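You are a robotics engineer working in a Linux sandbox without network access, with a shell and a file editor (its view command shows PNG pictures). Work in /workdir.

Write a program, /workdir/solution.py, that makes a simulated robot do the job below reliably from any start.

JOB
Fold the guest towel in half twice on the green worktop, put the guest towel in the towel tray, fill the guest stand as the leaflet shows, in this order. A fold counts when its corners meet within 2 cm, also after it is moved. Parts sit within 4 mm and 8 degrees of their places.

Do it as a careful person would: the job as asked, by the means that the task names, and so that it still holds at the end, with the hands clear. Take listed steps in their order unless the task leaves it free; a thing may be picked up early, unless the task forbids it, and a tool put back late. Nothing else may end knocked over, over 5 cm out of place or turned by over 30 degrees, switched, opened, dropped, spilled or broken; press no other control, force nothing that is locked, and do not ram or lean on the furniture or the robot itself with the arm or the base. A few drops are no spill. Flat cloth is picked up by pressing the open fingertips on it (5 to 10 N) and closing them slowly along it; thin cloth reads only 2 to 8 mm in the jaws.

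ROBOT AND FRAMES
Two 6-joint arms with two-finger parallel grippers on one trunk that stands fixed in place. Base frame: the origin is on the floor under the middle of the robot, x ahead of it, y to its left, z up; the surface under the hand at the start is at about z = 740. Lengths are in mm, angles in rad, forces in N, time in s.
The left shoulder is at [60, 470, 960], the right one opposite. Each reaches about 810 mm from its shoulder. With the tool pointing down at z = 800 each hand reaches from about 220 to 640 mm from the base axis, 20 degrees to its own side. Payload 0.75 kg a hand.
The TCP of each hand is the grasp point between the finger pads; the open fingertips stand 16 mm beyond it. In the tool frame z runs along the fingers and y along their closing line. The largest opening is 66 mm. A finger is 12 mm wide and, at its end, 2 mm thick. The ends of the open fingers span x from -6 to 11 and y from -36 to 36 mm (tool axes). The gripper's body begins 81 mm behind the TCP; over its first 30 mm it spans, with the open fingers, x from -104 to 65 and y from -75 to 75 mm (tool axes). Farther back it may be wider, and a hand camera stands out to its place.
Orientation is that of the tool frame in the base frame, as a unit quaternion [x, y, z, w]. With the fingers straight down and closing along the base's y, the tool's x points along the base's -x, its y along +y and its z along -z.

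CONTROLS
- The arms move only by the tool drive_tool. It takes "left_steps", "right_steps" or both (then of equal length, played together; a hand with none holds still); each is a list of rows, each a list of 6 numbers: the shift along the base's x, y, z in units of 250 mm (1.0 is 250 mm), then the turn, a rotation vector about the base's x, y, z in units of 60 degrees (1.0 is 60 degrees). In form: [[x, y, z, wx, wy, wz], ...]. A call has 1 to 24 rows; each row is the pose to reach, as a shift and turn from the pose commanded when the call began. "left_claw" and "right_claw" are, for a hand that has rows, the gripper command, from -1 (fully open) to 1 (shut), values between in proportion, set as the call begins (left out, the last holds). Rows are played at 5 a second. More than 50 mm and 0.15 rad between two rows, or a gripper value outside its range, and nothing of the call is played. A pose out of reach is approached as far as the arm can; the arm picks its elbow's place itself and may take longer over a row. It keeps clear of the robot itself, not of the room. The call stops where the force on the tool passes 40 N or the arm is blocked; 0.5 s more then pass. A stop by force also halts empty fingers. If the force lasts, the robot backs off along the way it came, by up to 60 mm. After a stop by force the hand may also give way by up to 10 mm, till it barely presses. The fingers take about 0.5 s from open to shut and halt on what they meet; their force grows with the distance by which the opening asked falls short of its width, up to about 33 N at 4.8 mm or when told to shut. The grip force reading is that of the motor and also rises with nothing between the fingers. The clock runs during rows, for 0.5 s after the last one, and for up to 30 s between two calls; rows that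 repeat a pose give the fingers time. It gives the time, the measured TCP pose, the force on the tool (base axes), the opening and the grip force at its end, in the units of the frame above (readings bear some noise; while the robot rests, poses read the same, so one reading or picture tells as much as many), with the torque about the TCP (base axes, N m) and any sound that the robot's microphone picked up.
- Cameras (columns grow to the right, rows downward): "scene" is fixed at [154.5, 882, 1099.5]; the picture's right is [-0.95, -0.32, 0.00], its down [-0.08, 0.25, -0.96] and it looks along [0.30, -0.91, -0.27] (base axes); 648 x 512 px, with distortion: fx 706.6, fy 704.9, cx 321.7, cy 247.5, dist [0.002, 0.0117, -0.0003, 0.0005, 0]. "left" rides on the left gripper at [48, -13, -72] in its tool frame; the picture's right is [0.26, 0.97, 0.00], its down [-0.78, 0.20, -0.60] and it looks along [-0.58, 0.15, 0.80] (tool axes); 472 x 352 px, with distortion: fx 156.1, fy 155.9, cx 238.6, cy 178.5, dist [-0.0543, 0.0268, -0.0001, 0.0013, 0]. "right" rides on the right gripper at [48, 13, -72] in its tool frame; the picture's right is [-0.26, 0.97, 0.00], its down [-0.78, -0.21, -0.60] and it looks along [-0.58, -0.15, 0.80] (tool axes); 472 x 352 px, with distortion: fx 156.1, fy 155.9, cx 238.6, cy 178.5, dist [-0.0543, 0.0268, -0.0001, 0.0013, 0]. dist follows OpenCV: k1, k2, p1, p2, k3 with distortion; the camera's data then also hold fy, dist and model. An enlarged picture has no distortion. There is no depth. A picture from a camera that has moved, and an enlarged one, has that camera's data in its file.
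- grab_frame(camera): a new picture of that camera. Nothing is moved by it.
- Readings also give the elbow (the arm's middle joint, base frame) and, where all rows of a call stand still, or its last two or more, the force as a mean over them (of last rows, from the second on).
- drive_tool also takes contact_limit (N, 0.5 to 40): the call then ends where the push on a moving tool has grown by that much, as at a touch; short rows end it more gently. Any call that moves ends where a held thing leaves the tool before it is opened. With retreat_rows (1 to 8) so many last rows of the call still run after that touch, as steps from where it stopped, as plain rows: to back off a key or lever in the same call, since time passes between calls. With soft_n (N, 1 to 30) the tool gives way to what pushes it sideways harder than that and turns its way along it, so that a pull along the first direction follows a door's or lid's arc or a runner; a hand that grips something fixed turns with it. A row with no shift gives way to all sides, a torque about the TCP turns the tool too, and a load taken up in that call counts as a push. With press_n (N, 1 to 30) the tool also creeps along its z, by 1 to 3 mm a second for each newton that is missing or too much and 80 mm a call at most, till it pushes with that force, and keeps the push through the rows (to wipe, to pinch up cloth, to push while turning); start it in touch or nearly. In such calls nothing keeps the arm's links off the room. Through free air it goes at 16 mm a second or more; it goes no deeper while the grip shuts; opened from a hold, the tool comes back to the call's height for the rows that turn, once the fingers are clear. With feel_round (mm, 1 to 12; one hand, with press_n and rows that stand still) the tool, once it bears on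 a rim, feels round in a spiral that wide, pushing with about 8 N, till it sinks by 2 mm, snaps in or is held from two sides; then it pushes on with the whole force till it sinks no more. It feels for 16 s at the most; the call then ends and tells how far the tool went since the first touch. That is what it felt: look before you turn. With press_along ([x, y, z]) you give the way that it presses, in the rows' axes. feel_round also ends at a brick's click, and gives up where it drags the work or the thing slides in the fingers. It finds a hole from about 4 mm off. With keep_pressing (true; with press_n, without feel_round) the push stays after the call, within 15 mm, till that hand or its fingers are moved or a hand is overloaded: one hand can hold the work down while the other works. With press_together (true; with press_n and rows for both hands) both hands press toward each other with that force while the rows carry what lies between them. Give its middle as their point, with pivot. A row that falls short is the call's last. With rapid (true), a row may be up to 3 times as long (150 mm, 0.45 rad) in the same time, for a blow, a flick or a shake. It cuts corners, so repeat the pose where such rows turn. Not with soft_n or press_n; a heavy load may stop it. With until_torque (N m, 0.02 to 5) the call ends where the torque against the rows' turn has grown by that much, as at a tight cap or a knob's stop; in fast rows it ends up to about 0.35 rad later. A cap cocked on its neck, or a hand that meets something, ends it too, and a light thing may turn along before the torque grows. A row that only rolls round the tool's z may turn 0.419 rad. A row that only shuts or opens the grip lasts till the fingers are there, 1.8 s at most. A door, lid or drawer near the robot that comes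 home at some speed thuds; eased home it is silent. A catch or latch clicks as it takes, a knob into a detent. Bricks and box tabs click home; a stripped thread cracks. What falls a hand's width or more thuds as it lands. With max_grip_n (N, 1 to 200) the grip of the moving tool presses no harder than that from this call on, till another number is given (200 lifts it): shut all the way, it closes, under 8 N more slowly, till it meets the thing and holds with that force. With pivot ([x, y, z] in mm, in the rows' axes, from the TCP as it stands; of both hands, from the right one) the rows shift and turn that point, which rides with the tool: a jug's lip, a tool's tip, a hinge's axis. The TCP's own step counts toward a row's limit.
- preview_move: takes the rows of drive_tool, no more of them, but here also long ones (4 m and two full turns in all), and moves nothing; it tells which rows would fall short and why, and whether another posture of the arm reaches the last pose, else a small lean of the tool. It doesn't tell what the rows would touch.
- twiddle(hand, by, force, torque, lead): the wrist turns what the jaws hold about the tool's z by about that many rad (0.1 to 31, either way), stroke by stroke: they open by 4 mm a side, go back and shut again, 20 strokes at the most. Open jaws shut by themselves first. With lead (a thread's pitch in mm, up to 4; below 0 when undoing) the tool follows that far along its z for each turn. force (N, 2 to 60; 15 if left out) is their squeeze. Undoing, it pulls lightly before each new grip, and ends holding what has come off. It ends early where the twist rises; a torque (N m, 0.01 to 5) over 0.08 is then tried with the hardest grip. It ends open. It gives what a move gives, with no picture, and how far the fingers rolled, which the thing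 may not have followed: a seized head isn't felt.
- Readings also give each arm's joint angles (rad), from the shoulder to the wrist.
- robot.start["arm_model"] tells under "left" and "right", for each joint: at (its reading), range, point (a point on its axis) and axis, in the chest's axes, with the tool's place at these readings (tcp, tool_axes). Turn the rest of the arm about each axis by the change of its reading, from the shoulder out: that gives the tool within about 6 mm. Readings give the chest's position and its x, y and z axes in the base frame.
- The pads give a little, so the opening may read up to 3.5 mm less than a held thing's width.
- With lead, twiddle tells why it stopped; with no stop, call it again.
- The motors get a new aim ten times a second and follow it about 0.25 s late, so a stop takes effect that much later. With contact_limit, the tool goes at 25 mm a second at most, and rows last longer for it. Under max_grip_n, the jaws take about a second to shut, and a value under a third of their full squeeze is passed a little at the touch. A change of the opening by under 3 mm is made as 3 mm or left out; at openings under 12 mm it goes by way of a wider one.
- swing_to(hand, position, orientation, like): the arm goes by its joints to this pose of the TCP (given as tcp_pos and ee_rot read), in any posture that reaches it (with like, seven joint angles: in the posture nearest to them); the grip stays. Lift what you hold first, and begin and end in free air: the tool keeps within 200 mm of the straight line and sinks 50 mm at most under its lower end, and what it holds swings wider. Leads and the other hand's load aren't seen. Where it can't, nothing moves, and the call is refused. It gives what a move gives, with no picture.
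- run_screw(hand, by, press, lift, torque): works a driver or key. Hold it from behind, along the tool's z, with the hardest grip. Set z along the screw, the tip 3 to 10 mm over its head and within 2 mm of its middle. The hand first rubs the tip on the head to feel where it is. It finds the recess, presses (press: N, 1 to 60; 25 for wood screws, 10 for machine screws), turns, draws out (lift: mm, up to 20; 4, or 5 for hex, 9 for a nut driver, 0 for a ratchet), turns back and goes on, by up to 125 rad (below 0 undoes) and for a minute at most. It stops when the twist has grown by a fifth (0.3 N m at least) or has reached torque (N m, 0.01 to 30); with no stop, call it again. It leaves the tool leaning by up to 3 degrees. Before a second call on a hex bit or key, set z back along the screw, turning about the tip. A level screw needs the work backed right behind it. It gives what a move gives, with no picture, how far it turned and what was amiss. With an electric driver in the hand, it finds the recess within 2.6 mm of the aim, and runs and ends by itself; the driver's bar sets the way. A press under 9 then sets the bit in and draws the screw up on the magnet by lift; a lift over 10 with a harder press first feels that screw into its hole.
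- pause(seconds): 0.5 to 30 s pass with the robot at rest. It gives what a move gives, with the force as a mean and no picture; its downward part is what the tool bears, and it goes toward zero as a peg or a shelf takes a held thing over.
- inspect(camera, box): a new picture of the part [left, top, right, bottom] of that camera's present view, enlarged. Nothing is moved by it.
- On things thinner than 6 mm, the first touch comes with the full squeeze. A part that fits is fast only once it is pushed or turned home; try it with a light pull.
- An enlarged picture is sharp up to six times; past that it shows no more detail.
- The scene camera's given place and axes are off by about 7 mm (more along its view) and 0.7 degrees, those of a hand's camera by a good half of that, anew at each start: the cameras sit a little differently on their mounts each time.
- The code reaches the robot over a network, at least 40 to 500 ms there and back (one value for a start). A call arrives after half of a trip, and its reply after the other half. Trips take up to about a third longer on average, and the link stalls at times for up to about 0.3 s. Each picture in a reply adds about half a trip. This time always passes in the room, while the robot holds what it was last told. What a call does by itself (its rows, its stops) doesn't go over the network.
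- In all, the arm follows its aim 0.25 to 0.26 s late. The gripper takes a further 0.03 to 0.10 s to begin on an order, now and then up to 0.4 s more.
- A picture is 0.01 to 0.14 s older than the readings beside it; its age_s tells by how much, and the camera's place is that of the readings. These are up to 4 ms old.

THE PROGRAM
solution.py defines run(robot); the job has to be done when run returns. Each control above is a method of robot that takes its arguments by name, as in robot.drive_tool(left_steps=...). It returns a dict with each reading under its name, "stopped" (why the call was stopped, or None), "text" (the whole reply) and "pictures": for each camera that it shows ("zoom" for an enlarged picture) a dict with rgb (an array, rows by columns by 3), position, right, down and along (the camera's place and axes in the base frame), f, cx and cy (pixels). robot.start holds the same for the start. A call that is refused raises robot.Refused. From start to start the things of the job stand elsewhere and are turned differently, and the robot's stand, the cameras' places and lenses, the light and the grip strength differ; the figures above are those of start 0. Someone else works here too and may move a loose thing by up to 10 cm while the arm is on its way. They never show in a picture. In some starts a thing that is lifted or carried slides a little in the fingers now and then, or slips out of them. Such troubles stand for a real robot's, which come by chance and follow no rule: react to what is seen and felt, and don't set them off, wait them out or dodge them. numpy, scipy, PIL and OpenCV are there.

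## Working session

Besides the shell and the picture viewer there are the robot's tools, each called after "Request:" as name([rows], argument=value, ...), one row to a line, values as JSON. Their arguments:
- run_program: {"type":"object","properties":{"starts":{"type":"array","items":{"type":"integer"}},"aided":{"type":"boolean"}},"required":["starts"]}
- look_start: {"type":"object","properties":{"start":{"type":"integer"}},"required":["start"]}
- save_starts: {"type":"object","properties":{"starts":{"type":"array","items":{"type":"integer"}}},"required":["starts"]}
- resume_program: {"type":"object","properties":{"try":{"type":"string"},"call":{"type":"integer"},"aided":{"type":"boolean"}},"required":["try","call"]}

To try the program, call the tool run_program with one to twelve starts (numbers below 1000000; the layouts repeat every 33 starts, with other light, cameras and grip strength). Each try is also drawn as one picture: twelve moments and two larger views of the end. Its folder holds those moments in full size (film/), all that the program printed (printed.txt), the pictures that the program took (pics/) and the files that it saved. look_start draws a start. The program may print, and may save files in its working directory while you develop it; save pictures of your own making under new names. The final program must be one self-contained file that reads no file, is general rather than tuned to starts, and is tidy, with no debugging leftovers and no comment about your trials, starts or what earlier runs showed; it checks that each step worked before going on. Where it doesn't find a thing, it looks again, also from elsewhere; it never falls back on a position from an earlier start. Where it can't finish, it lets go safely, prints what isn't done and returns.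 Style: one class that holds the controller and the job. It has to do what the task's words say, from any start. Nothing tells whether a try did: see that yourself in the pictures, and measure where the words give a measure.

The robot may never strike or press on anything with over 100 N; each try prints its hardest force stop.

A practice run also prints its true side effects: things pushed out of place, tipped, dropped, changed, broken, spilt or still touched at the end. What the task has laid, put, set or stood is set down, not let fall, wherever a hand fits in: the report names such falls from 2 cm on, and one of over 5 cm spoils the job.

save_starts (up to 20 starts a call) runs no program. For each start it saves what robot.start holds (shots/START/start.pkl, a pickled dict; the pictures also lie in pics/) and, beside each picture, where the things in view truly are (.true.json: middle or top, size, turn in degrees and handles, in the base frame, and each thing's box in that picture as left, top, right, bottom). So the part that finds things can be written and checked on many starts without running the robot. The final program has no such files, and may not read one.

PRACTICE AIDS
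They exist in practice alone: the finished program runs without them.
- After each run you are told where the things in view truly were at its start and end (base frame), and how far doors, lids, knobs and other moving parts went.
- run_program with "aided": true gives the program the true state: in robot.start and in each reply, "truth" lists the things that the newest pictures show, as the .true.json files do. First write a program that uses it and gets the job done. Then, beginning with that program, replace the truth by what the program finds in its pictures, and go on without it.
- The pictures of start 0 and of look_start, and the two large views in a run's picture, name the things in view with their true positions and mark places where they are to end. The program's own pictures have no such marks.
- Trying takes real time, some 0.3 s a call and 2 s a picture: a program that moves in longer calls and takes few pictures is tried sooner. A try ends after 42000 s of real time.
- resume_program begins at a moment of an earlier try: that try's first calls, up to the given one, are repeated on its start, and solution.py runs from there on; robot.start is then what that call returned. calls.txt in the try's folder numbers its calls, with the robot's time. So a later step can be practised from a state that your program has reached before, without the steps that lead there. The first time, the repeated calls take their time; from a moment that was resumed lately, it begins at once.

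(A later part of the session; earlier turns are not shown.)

View /workdir/view/a.png

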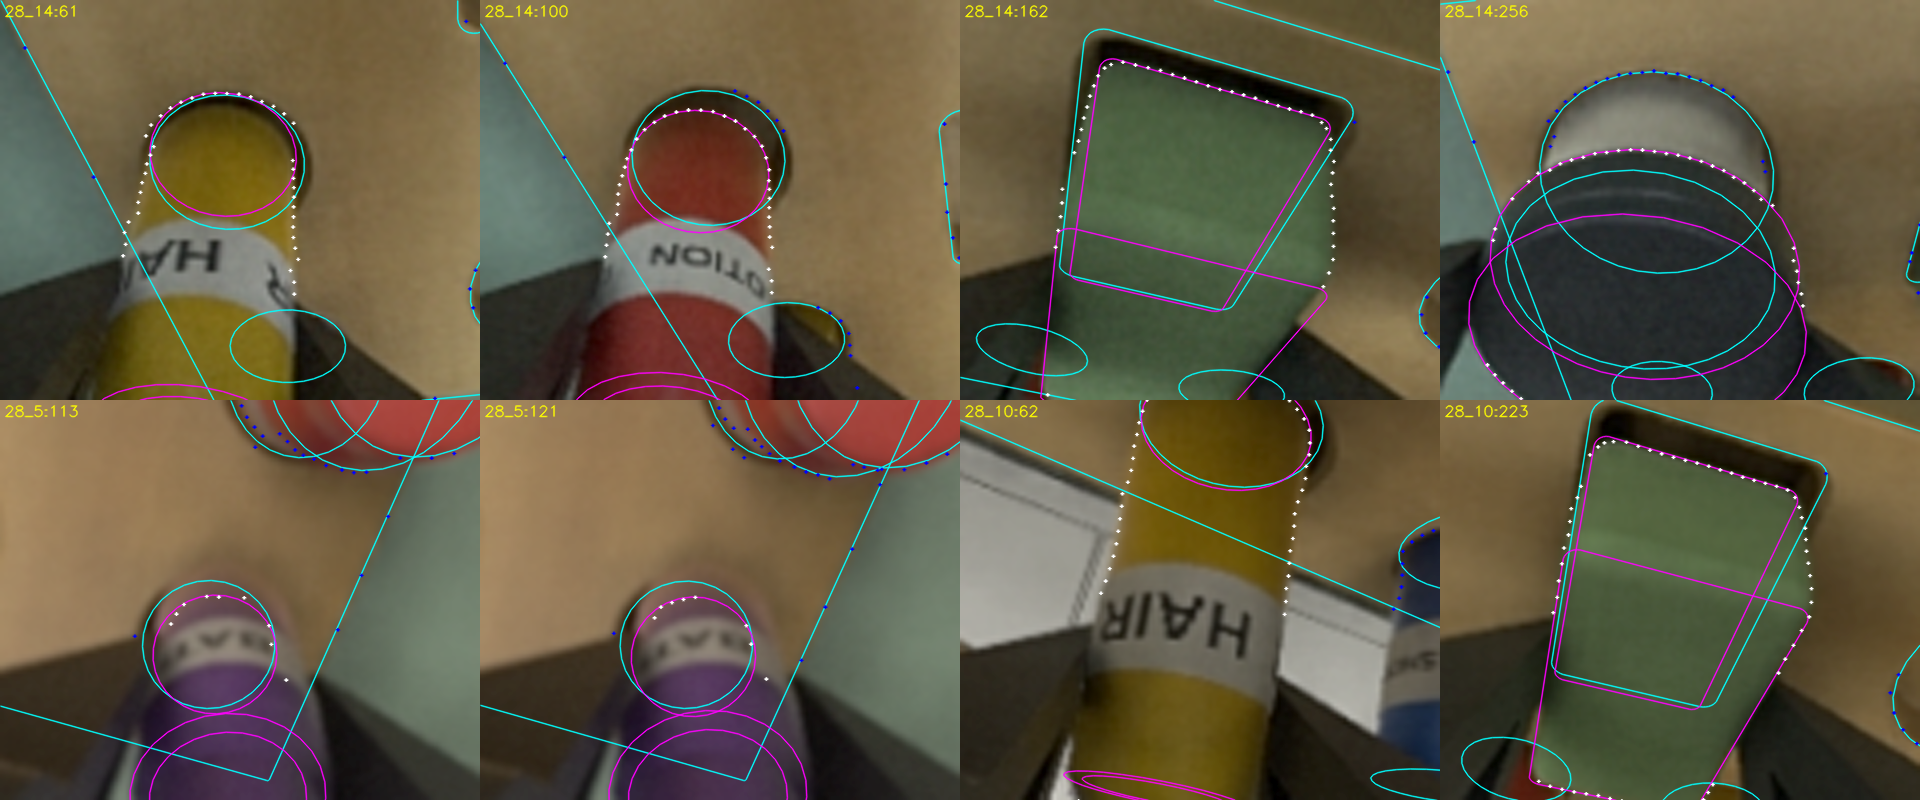

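```bash
cd /workdir; ls; ls src dev; wc -l src/*; cat src/00_head.py src/10_motion.py
```

```text
dev
pics
runs
shots
solution.py
src
start0
view
dev:
__pycache__
build.sh
c1.py
c2.py
d1.py
e1.py
e2.py
e3.py
ed.py
edges.pkl
f1.py
fr.pkl
g1.py
g2.py
g3.py
h.py
held.pkl
hf.py
job.py
kin.py
lay.py
lib0.py
m.py
mont.py
o.sh
ov.py
p1.py
pnp.py
ps.py
q.py
r1.py
rp.py
s1.py
sol26.py
sol28.py
src_v1
t1.py
t10.py
t11.py
t12.py
t13.py
t2.py
t3.py
t4.py
t5.py
t6.py
t7.py
t8.py
t9.py
tl.py
u.py
v1.py
v2.py
v3.py
v4.py
v5.py
var.txt

src:
00_head.py
10_motion.py
20_vision.py
30_survey.py
40_cloth_vision.py
50_parts.py
  203 src/00_head.py
  260 src/10_motion.py
  375 src/20_vision.py
   76 src/30_survey.py
   71 src/40_cloth_vision.py
  204 src/50_parts.py
 1189 total
"""Folds the guest towel twice, lays it in the tray and fills the guest stand."""
import re
from types import SimpleNamespace as Bag

import cv2
import numpy as np
from scipy import ndimage
from scipy.spatial.transform import Rotation

Trouble = RuntimeError         # a step that didn't work and may be tried again

HANDS = ("left", "right")
SIDES = {"left": 1, "right": -1}
UP = np.array([0.0, 0.0, 1.0])
TABLE = 740.0                  # height of the worktop
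CLOTH = TABLE + 4.0            # height of the towel lying flat

# The arm
JOINTS = [0, 1, 3, 4, 5, 6]    # the readings that belong to real joints
HAND_LENGTH = 200.0            # wrist to TCP
ARM_LENGTH = 606.0             # shoulder to wrist, stretched
ARM_REACH = 582.0              # the part of that which is used
TIP = 16.0                     # fingertips beyond the TCP
OPEN = 66.0
JOINT_PLAY = np.array([2.0, 19.0, 6.0, 2.2, 1.5, 1.5]) / 1000
TILTS = np.arange(0, 0.8, 0.15)  # leans with which a part may be held
PART_GRIP, FULL_GRIP = 22, 200
BEAM_FRONT, BEAM_TOP = 178.0, 872.0  # the robot's low crossbeam, with a margin

# How far the readings may be from the truth. For an arm: joint offsets, sag of shoulder, elbow and wrist,
# shift and turn of the hand, shift of the base. For the scene camera: shift and turn.
ARM_DOUBT = np.r_[.012, .02, .03, .03, .05, .04, .015, .015, .03, 2.5, 1.5, 1.5, .007, .007, .007, 2, 2, 2]
SCENE_DOUBT = np.r_[6, 6, 6, .009, .009, .009]
CAMERA_SLOTS = {"left": np.arange(18), "right": np.arange(18, 36), "scene": np.arange(36, 42)}

# Colours, as stretches of (log red/green, log blue/green) measured from the worktop's green
COLOURS = {
    "green": ((-.04, -.04), (.01, .01)), "pale": ((.14, .17), (.18, -.01)), "lime": ((-.02, -.24), (-.1, -.5)),
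    "teal": ((-.35, .14), (-1.1, .14)), "blue": ((-.05, .45), (-.55, .78)), "purple": ((.32, .45), (.6, .85)),
    "red": ((.75, .04), (1.4, -.08)), "orange": ((.56, -.1), (.85, -.6)), "wood": ((.36, -.28), (.55, -.85)),
    "yellow": ((.28, -.6), (.42, -1.8)),
}
LABEL = {name: i for i, name in enumerate([*COLOURS, "dark", "hidden"])}

# The view from above: its corner, its cells and their size
MAP_CORNER, MAP_SHAPE, CELL = np.array([90.0, -900.0]), (400, 840), 2.0
MAP_POINTS = np.indices(MAP_SHAPE).transpose(1, 2, 0) * CELL + MAP_CORNER

# Where the left and the right hand look from: place, yaw and tilt
SURVEY = [
    (((410, 370, 980), 0.3, 0.45), ((370, -90, 990), 0.7, 0.35)),
    (((340, 90, 980), -0.7, 0.35), ((440, -400, 980), -0.2, 0.5)),
    (((320, 220, 970), -0.1, 0.0), ((320, -170, 970), 0.2, 0.0)),
]
FURTHER_LOOKS = [
    (((300, 520, 950), 0.3, 0.0), ((500, -130, 930), 0.9, 0.45)),
    (((500, 150, 930), -0.6, 0.4), ((300, -500, 960), -0.3, 0.0)),
    (((480, 430, 930), -0.5, 0.3), ((290, -30, 930), 0.4, 0.1)),
]


def unit(v):
    v = np.asarray(v, float)
    return v / (np.linalg.norm(v, axis=-1, keepdims=True) + 1e-12)


def length(v):
    return np.linalg.norm(v, axis=-1)


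def turn(rotvec):
    return cv2.Rodrigues(np.asarray(rotvec, float))[0]


def rotvec(matrix):
    return Rotation.from_matrix(matrix).as_rotvec()


def heading(angle):
    return np.array([np.cos(angle), np.sin(angle), 0.0])


def bearing(v):
    return np.arctan2(v[1], v[0])


def wrap(angle, period=2 * np.pi):
    return (angle + period / 2) % period - period / 2


def at(xy, z):
    return np.array([xy[0], xy[1], z], float)


def tool_axes(yaw, tilt=0.0, toward=None):
    """Fingers down, camera facing `yaw`, then leaned by `tilt` toward a heading."""
    toward = yaw if toward is None else toward
    return turn(heading(toward - np.pi / 2) * tilt) @ turn(UP * yaw) @ np.diag([-1.0, 1.0, -1.0])


def ring(z, radius, half=(0, 0), middle=(0, 0)):
    """A level circle, or with `half` a rectangle with rounded corners."""
    angles = (np.arange(32) + 0.5) * np.pi / 16
    spokes = np.c_[np.cos(angles), np.sin(angles)]
    return np.c_[middle + spokes * radius + np.sign(spokes) * half, np.full(32, float(z))]


def solid(low, high, radius, half=(0, 0), top_radius=None):
    return np.vstack([ring(low, radius, half), ring(high, top_radius or radius, half)])


def project(view, points):
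    seen = (points - view.pos) @ view.rot.T
    return seen[..., :2] / np.maximum(seen[..., 2:], 5.0) * view.focal + view.centre


def on_level(view, pixels, z):
    """Where the rays through these pixels meet the height z."""
    flat = (np.asarray(pixels, float) - view.centre) / view.focal
    rays = np.concatenate([flat, np.ones_like(flat[..., :1])], -1) @ view.rot
    return view.pos + rays * (z - view.pos[2]) / np.minimum(rays[..., 2:], -1e-3)


def to_cells(points):
    return (np.asarray(points)[..., :2] - MAP_CORNER) / CELL


def from_cells(cells):
    return np.asarray(cells) * CELL + MAP_CORNER


def sample(image, pixels, smooth=False, outside=0):
    pixels = np.asarray(pixels, np.float32)
    return cv2.remap(image, pixels, None, cv2.INTER_LINEAR if smooth else cv2.INTER_NEAREST,
                     borderMode=cv2.BORDER_CONSTANT, borderValue=outside)


def paint(shape, outlines):
    """A mask of the convex hulls of these sets of (column, row) points."""
    mask = np.zeros(shape, np.uint8)
    for points in outlines:
        hull = cv2.convexHull(np.round(np.clip(points, -4000, 4000) * 8).astype(np.int32))
        cv2.fillConvexPoly(mask, hull, 1, shift=3)
    return mask > 0


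def grow(mask, cells):
    return cv2.distanceTransform((~mask).astype(np.uint8), cv2.DIST_L2, 5) <= cells


def largest(mask):
    patches, _ = ndimage.label(mask)
    return mask & (patches == np.argmax(np.r_[0, np.bincount(patches.ravel())[1:]]))


def box_points(xs, ys, zs):
    return np.stack(np.meshgrid(xs, ys, zs), -1).reshape(-1, 3)


FINGER_POINTS = 84


def hand_shape(opening):
    """Points on the fingers, the rail, the camera and the block opposite it, in the tool frame."""
    across, outside, depth = box_points((-1, 0, 1), (0, 1), np.arange(0, 80, 13.0)).T
    finger = np.c_[across * (6 + 0.36 * depth), opening / 2 + outside * (2.5 + 0.37 * depth), TIP - depth]
    return np.vstack([finger, finger * [1, -1, 1], box_points((-32, 0, 32), np.linspace(-76, 76, 9), -81),
                      box_points((42, 65), (-28, 0, 28), (-60, -85)), box_points((-65, -90, -115), (-27, 0, 27), -92)])


def miniature(colour, x, *blends):
    return dict(colours=[colour], trim=["pale", "dark"], blends=list(blends),
                pieces=[solid(1.4, 56, 12.7), solid(56, 74.1, 10.2)],
                seat=("stand", x, 39.3, POCKET_FLOOR), pinch=(45, 14))


# The stand's pockets, in its own frame (x to the right, y to the back), and the things on the worktop. The parts
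# are listed in the leaflet's order, each with its seat (on what, and where) and its pinch (how high on the part
# and how far up the fingers).
POCKET_FLOOR, STAND_TOP = 8.0, 22.0
POCKETS = [ring(20.4, 13.8, middle=(x, 39.3)) for x in (-78, -26, 26, 78)] + [
    ring(20.4, 25.1, middle=(-68, -27)), ring(20.4, 22.1, middle=(72, -27)), ring(20.4, 3, (14.4, 24.4), (4.3, -27))]
THINGS = {
    "stand": dict(colours=["wood"], pieces=[solid(0.4, STAND_TOP, 0.5, (103.1, 62.1))], pockets=POCKETS, turns=True),
    "tray": dict(colours=["pale"], pieces=[solid(2.6, 25, 12, (90, 120), 15)], turns=True),
    "blue miniature": miniature("blue", -78, "teal"),
    "yellow miniature": miniature("yellow", -26, "wood"),
    "red miniature": miniature("red", 26, "orange"),
    "purple miniature": miniature("purple", 78),
    "soap": dict(colours=["lime"], pieces=[solid(1, 27, 2, (13.3, 23.3))], turns=True,
                 seat=("stand", 4.3, -27, POCKET_FLOOR), pinch=(24, 5)),
    "tumbler": dict(colours=["pale", "dark"], pieces=[solid(0, 71.6, 23, top_radius=25.6)],
                    seat=("stand", -68, -27, POCKET_FLOOR), pinch=(56, 12)),
    "cotton pot": dict(colours=["pale"], trim=["dark"], pieces=[solid(0, 41.7, 20.6, top_radius=21.2)],
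                       seat=("stand", 72, -27, POCKET_FLOOR), pinch=(31, 9)),
    "tumbler cover": dict(colours=["teal"], pieces=[solid(0, 13.2, 28.2, top_radius=28.6)],
                          seat=("tumbler", 0, 0, 62.0), pinch=(9, 4.5)),
    "pot lid": dict(colours=["dark"], trim=["pale"], pieces=[solid(0, 13.1, 24.1)],
                    seat=("cotton pot", 0, 0, 32.0), pinch=(9, 4.5)),
}
PARTS = [name for name, form in THINGS.items() if "seat" in form]




class Job:
    def __init__(self, robot):
        self.robot = robot
        self.state = robot.start
        self.arms = {hand: self.read_arm(hand) for hand in HANDS}
        self.things = {}
        for i, (name, form) in enumerate(THINGS.items()):
            form = {"trim": [], "blends": [], "pockets": [], "turns": False, **form}
            self.things[name] = Bag(name=name, slots=42 + 3 * i + np.arange(3), base=TABLE, known=False, seated=False,
                                    size=np.vstack(form["pieces"]).max(0) + 0.4, **form)
        self.held = {}
        # One estimate for the errors of the readings and the places (x, y, turn) of the things
        doubt = np.r_[ARM_DOUBT, ARM_DOUBT, SCENE_DOUBT, np.ones(3 * len(THINGS))]
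        self.estimate, self.spread = np.zeros(len(doubt)), np.diag(doubt ** 2)
        self.green = {}
        self.ground = None

    # ------------------------------------------------------------------ kinematics

    def read_arm(self, hand):
        model = self.robot.start["arm_model"][hand]
        chest = np.array(self.robot.start["chest position"])
        points = np.array(model["point"])[JOINTS] + chest
        return Bag(zero=np.array(model["at"])[JOINTS], points=points, shoulder=points[1],
                   axes=unit(np.array(model["axis"])[JOINTS]), limits=np.array(model["range"])[JOINTS],
                   tcp=np.array(model["tcp"]) + chest, tool=turn(rotvec(np.array(model["tool_axes"]).T)),
                   lag=np.zeros(6), mount=np.zeros(3), looked_from=None)

    def chain(self, hand, q):
        """Pose of the TCP at these joint angles, and its Jacobian."""
        arm = self.arms[hand]
        rot, shift = np.eye(3), np.zeros(3)
        axes, points = np.empty((6, 3)), np.empty((6, 3))
        for i in range(6):
            axes[i], points[i] = rot @ arm.axes[i], rot @ arm.points[i] + shift
            rot = rot @ turn(arm.axes[i] * (q[i] - arm.zero[i]))
            shift = points[i] - rot @ arm.points[i]
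        tcp = rot @ arm.tcp + shift
        return tcp, rot @ arm.tool, np.vstack([np.cross(axes, tcp - points).T, axes.T])

    def solve(self, hand, pos, rot, q, chain):
        q = np.array(q, float)
        for _ in range(25):
            p, r, jac = chain(hand, q)
            scale = np.array([1, 1, 1, 200, 200, 200.0])
            miss = np.r_[pos - p, rotvec(rot @ r.T)] * scale
            if length(miss) < 0.02:
                break
            jac = jac * scale[:, None]
            step = np.linalg.solve(jac.T @ jac + 25 * np.eye(6), jac.T @ miss)
            q += step * min(1.0, 0.3 / np.abs(step).max())
            q[2] = max(q[2], 0.5)
        return q

    def joints(self, hand):
        """The joint readings, sharpened with the finer reading of the TCP."""
        rot = Rotation.from_quat(self.state[hand + "_ee_rot"]).as_matrix()
        q = np.array(self.state[hand + "_joint angles"])[JOINTS]
        p, r, jac = self.chain(hand, q)
        miss = np.array(self.state[hand + "_tcp_pos"]) - p
        return q + jac[:3].T @ np.linalg.solve(jac[:3] @ jac[:3].T + 400 * np.eye(3), miss)

    @staticmethod
    def error_model(rot, jac):
        """The shift and turn of the hand for each of the arm's errors."""
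        hinges = jac[:, [1, 2, 4]]
        load = (hinges[2] - 100 * np.cross(hinges[3:].T, rot[:, 2])[:, 2]) / [400, 300, 100]
        return np.hstack([jac, hinges * load, np.kron(np.eye(2), rot), np.eye(6)[:, :3]])

    def true_chain(self, hand, q):
        pos, rot, jac = self.chain(hand, q)
        error = self.error_model(rot, jac) @ self.estimate[CAMERA_SLOTS[hand]]
        return pos + error[:3], turn(error[3:]) @ rot, jac

    def pose(self, hand):
        return self.true_chain(hand, self.joints(hand))[:2]

    def width(self, hand):
        return self.state[hand + "_gripper_width"]

    def stretch(self, hand, pos, rot):
        return length(pos - HAND_LENGTH * rot[..., 2] - self.arms[hand].shoulder)

    def reaches(self, hand, pos, rot):
        """Whether the arm gets to these poses, clear of its own shoulder and of the crossbeam."""
        arm = pos - HAND_LENGTH * rot[..., 2] - self.arms[hand].shoulder
        points = pos[..., None, :] + hand_shape(OPEN)[FINGER_POINTS:] @ np.swapaxes(rot, -1, -2)
        return ((length(arm) <= ARM_REACH) & (length(arm[..., :2]) >= 160) & (pos[..., 0] > BEAM_FRONT + 25)
                & ((points[..., 0] > BEAM_FRONT) | (points[..., 2] > BEAM_TOP)).all(-1))

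    def wrist_bend(self, hand, pos, rot):
        """How far the tool points below the forearm's line. Near zero the wrist can't steer."""
        arm = pos - HAND_LENGTH * rot[..., 2] - self.arms[hand].shoulder
        slope = np.arcsin(unit(arm)[..., 2]) - np.arccos(np.minimum(length(arm) / ARM_LENGTH, 1))
        return slope - np.arctan2(rot[..., 2, 2], (rot[..., :2, 2] * unit(arm[..., :2])).sum(-1))

    def outward(self, hand, pos):
        return bearing(pos[:2] - self.arms[hand].shoulder[:2])

    def least_tilt(self, hand, points, yaw, toward=None, most=1.5):
        """The smallest lean with which the hand reaches all these points, or None."""
        for tilt in np.arange(0, most + 0.01, 0.04):
            if self.stretch(hand, np.atleast_2d(points), tool_axes(yaw, tilt, toward)).max() <= ARM_REACH:
                return tilt
        return None

    # ------------------------------------------------------------------ motion

    def call(self, control, **arguments):
        reply = getattr(self.robot, control)(**arguments)
        if "clock" in reply:
            self.state = reply
        return reply

    def plan_rows(self, paths, pace):
        """Poses along the waypoints, as many for each hand, at most `pace` mm apart."""
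        here = {hand: self.pose(hand) for hand in paths}
        rows = {hand: [] for hand in paths}
        for stage in zip(*paths.values()):
            legs = {}
            for hand, (pos, rot) in zip(paths, stage):
                rot = here[hand][1] if rot is None else rot
                legs[hand] = (*here[hand], pos - here[hand][0], rotvec(rot @ here[hand][1].T))
                here[hand] = (pos, rot)
            count = max(max(length(leg[2]) / pace, length(leg[3]) / 0.11) for leg in legs.values())
            count = max(1, int(np.ceil(count - 0.05)))
            for hand, (pos, rot, shift, spin) in legs.items():
                rows[hand] += [(pos + shift * k / count, turn(spin * k / count) @ rot) for k in range(1, count + 1)]
        return rows

    def commands(self, hand, poses):
        """Rows for these poses, each joint led by the slack that its friction eats."""
        arm = self.arms[hand]
        q = turned_at = self.joints(hand)
        lag = arm.lag.copy()
        base_pos, base_rot, _ = self.chain(hand, q + lag)
        rows, lags = [], []
        for pos, rot in poses:
            q = self.solve(hand, pos, rot, q, self.true_chain)
            play = JOINT_PLAY.copy()
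            play[1] *= 0.3 + 0.7 * length((pos - 140 * rot[:, 2] - arm.shoulder)[:2]) / 480
            moved = np.abs(q - turned_at) > 0.0012
            lag = np.where(moved, np.sign(q - turned_at) * play, lag)
            turned_at = np.where(moved, q, turned_at)
            p, r, _ = self.chain(hand, q + lag)
            rows.append(np.r_[(p - base_pos) / 250, rotvec(r @ base_rot.T) / np.radians(60)])
            lags.append(lag)
        return np.array(rows), lags

    def follow(self, paths, pace=30.0, hold=0, grip=None, **options):
        """Moves one or both hands through true poses."""
        poses = self.plan_rows(paths, pace)
        poses = {hand: rows + rows[-1:] * hold for hand, rows in poses.items()}
        while True:
            planned = {hand: self.commands(hand, rows[:20]) for hand, rows in poses.items()}
            steps = np.stack([np.vstack([np.zeros(6), rows]) for rows, _ in planned.values()])
            gaps = np.diff(steps, axis=1)
            parts = np.ceil(np.maximum(length(gaps[..., :3]) * 250 / 48, length(gaps[..., 3:]) * np.radians(60) / 0.14)
                            .max(0) + 1e-6).astype(int)
            used = max(1, int((np.cumsum(parts) <= 24).sum()))
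            arguments = dict(options)
            for hand, rows in zip(planned, steps):
                rows = [rows[i] + (rows[i + 1] - rows[i]) * (k + 1) / parts[i] for i in range(used) for k in range(parts[i])]
                arguments[hand + "_steps"] = np.round(rows[:24], 5).tolist()
                if grip and hand in grip:
                    arguments[hand + "_claw"] = float(np.clip(1 - 2 * grip[hand] / OPEN, -1, 1))
            reply = self.call("drive_tool", **arguments)
            short = re.search(r"out of reach.*?row (\d+).*?short by ([\d.]+) mm.*", reply["text"])
            if short:
                used = min(used, int((np.cumsum(parts) < int(short[1])).sum()) + 1)
            for hand in planned:
                self.arms[hand].lag = np.zeros(6) if reply["stopped"] or short else planned[hand][1][used - 1]
            if reply["stopped"] or short and float(short[2]) > 30:
                raise Trouble(reply["stopped"] or short[0])
            poses = {hand: rows[used:] for hand, rows in poses.items()}
            if not poses[hand]:
                return

    def move(self, hand, *waypoints, rot=None, grip=None, **options):
        self.follow({hand: [(np.array(p, float), rot) for p in waypoints]},
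                    grip=None if grip is None else {hand: grip}, **options)

    def route(self, hand, pos, rot, height):
        """Waypoints up to a height, across and down to a pose, round the shoulder and within the wrist's roll."""
        start, start_rot = self.pose(hand)
        ends = [(at(start, max(start[2], height)), start_rot), (at(pos, max(pos[2], height)), rot)]
        middle = (ends[0][0] + ends[1][0]) / 2
        middle[0] = max(middle[0], min(320, middle[0] + 0.3 * length(start - pos)))
        yaws, tilts = [], []
        for p, r in ends:
            yaws.append(wrap(bearing(r[:, 1] + np.cross(UP, -r[:, 0])) - np.pi / 2 - self.outward(hand, p)))
            tilts.append(np.arccos(-r[2, 2]))
        if abs(yaws[0] - yaws[1]) > 1.2:
            half_way = tool_axes(self.outward(hand, middle) + np.mean(yaws), np.mean(tilts))
        else:
            half_way = turn(rotvec(rot @ start_rot.T) / 2) @ start_rot
        stages = [(ends[0], height - start[2] > 3), ((middle, half_way), length(start - pos) > 60 or abs(yaws[0] - yaws[1]) > 1.2),
                  (ends[1], height - pos[2] > 3), ((pos, rot), True)]
        return [self.within_reach(hand, *stage) for stage, needed in stages if needed]

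    def within_reach(self, hand, pos, rot):
        """The pose, leaned outward about the TCP as far as the arm needs."""
        axis = np.cross(heading(self.outward(hand, pos)), UP)
        for lean in np.arange(0, 1.3, 0.03):
            if self.stretch(hand, pos, turn(axis * lean) @ rot) <= ARM_REACH + 8:
                break
        return pos, turn(axis * lean) @ rot

    def travel(self, goals, height=TABLE + 130, hold=2, **options):
        routes = {hand: self.route(hand, *goal, height) for hand, goal in goals.items()}
        count = max(map(len, routes.values()))
        self.follow({hand: way + way[-1:] * (count - len(way)) for hand, way in routes.items()},
                    **{"pace": 45, "hold": hold, **options})

    def rest(self, *hands):
        """Takes the hands out of the way, each to its own side."""
        goals = {hand: (np.array([290, 430 * SIDES[hand], 1000.0]), tool_axes(0, 0.1)) for hand in hands}
        goals = {hand: goal for hand, goal in goals.items() if length(goal[0] - self.pose(hand)[0]) > 25}
        if goals:
            self.travel(goals, grip=dict.fromkeys(goals, OPEN))

    def nudged(self, hand, pos, rot, beyond):
        """A pose close to a nearby one that spares the big joints small moves, in which they would stick and jump.

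        The wrist makes up for them, so that the point `beyond` mm under the TCP still gets to its place.
        """
        q = self.joints(hand)
        here, here_rot, jac = self.true_chain(hand, q)
        spin, lever, scale = rotvec(rot @ here_rot.T), -beyond * UP, np.array([1, 1, 0.3, 35, 35, 35])
        miss = np.r_[pos - here + np.cross(spin, lever), spin] * scale
        jac = np.vstack([jac[:3] + np.cross(jac[3:].T, lever).T, jac[3:]]) * scale[:, None]
        step = np.linalg.lstsq(jac, miss, 1e-3)[0]
        going_on = step[1] * self.arms[hand].lag[1] > 0
        free = np.abs(step) >= [0.006, 0.0015 if going_on else 0.005, 0.012, 0, 0, 0]
        step[:] = 0
        step[free] = np.linalg.lstsq(jac[:, free], miss, 1e-3)[0]
        return self.true_chain(hand, q + step)[:2]

    def settle(self, goals, within=1.0, tries=3, beyond=TIP, **options):
        """Corrects until the point `beyond` mm under each TCP rests where these poses would have it."""
        for _ in range(tries):
            off = {}
            for hand, (pos, rot) in goals.items():
                here, here_rot = self.pose(hand)
                spin = rotvec(rot @ here_rot.T)
                if length((pos - here - np.cross(spin, beyond * UP)) * [1, 1, 0.4]) > within or length(spin) > 0.05:
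                    off[hand] = [self.nudged(hand, pos, rot, beyond) if length(spin) < 0.1 else (pos, rot)]
            if not off:
                return
            self.follow(off, **{"pace": 5, "hold": 1, **options})

    def stay(self, hands, rows=2, grip=None, **options):
        """A call whose rows stand still: for the fingers, or for pressing."""
        for hand in hands:
            options[hand + "_steps"] = [[0.0] * 6] * rows
            if grip is not None:
                options[hand + "_claw"] = float(np.clip(1 - 2 * grip / OPEN, -1, 1))
        return self.call("drive_tool", **options)
```

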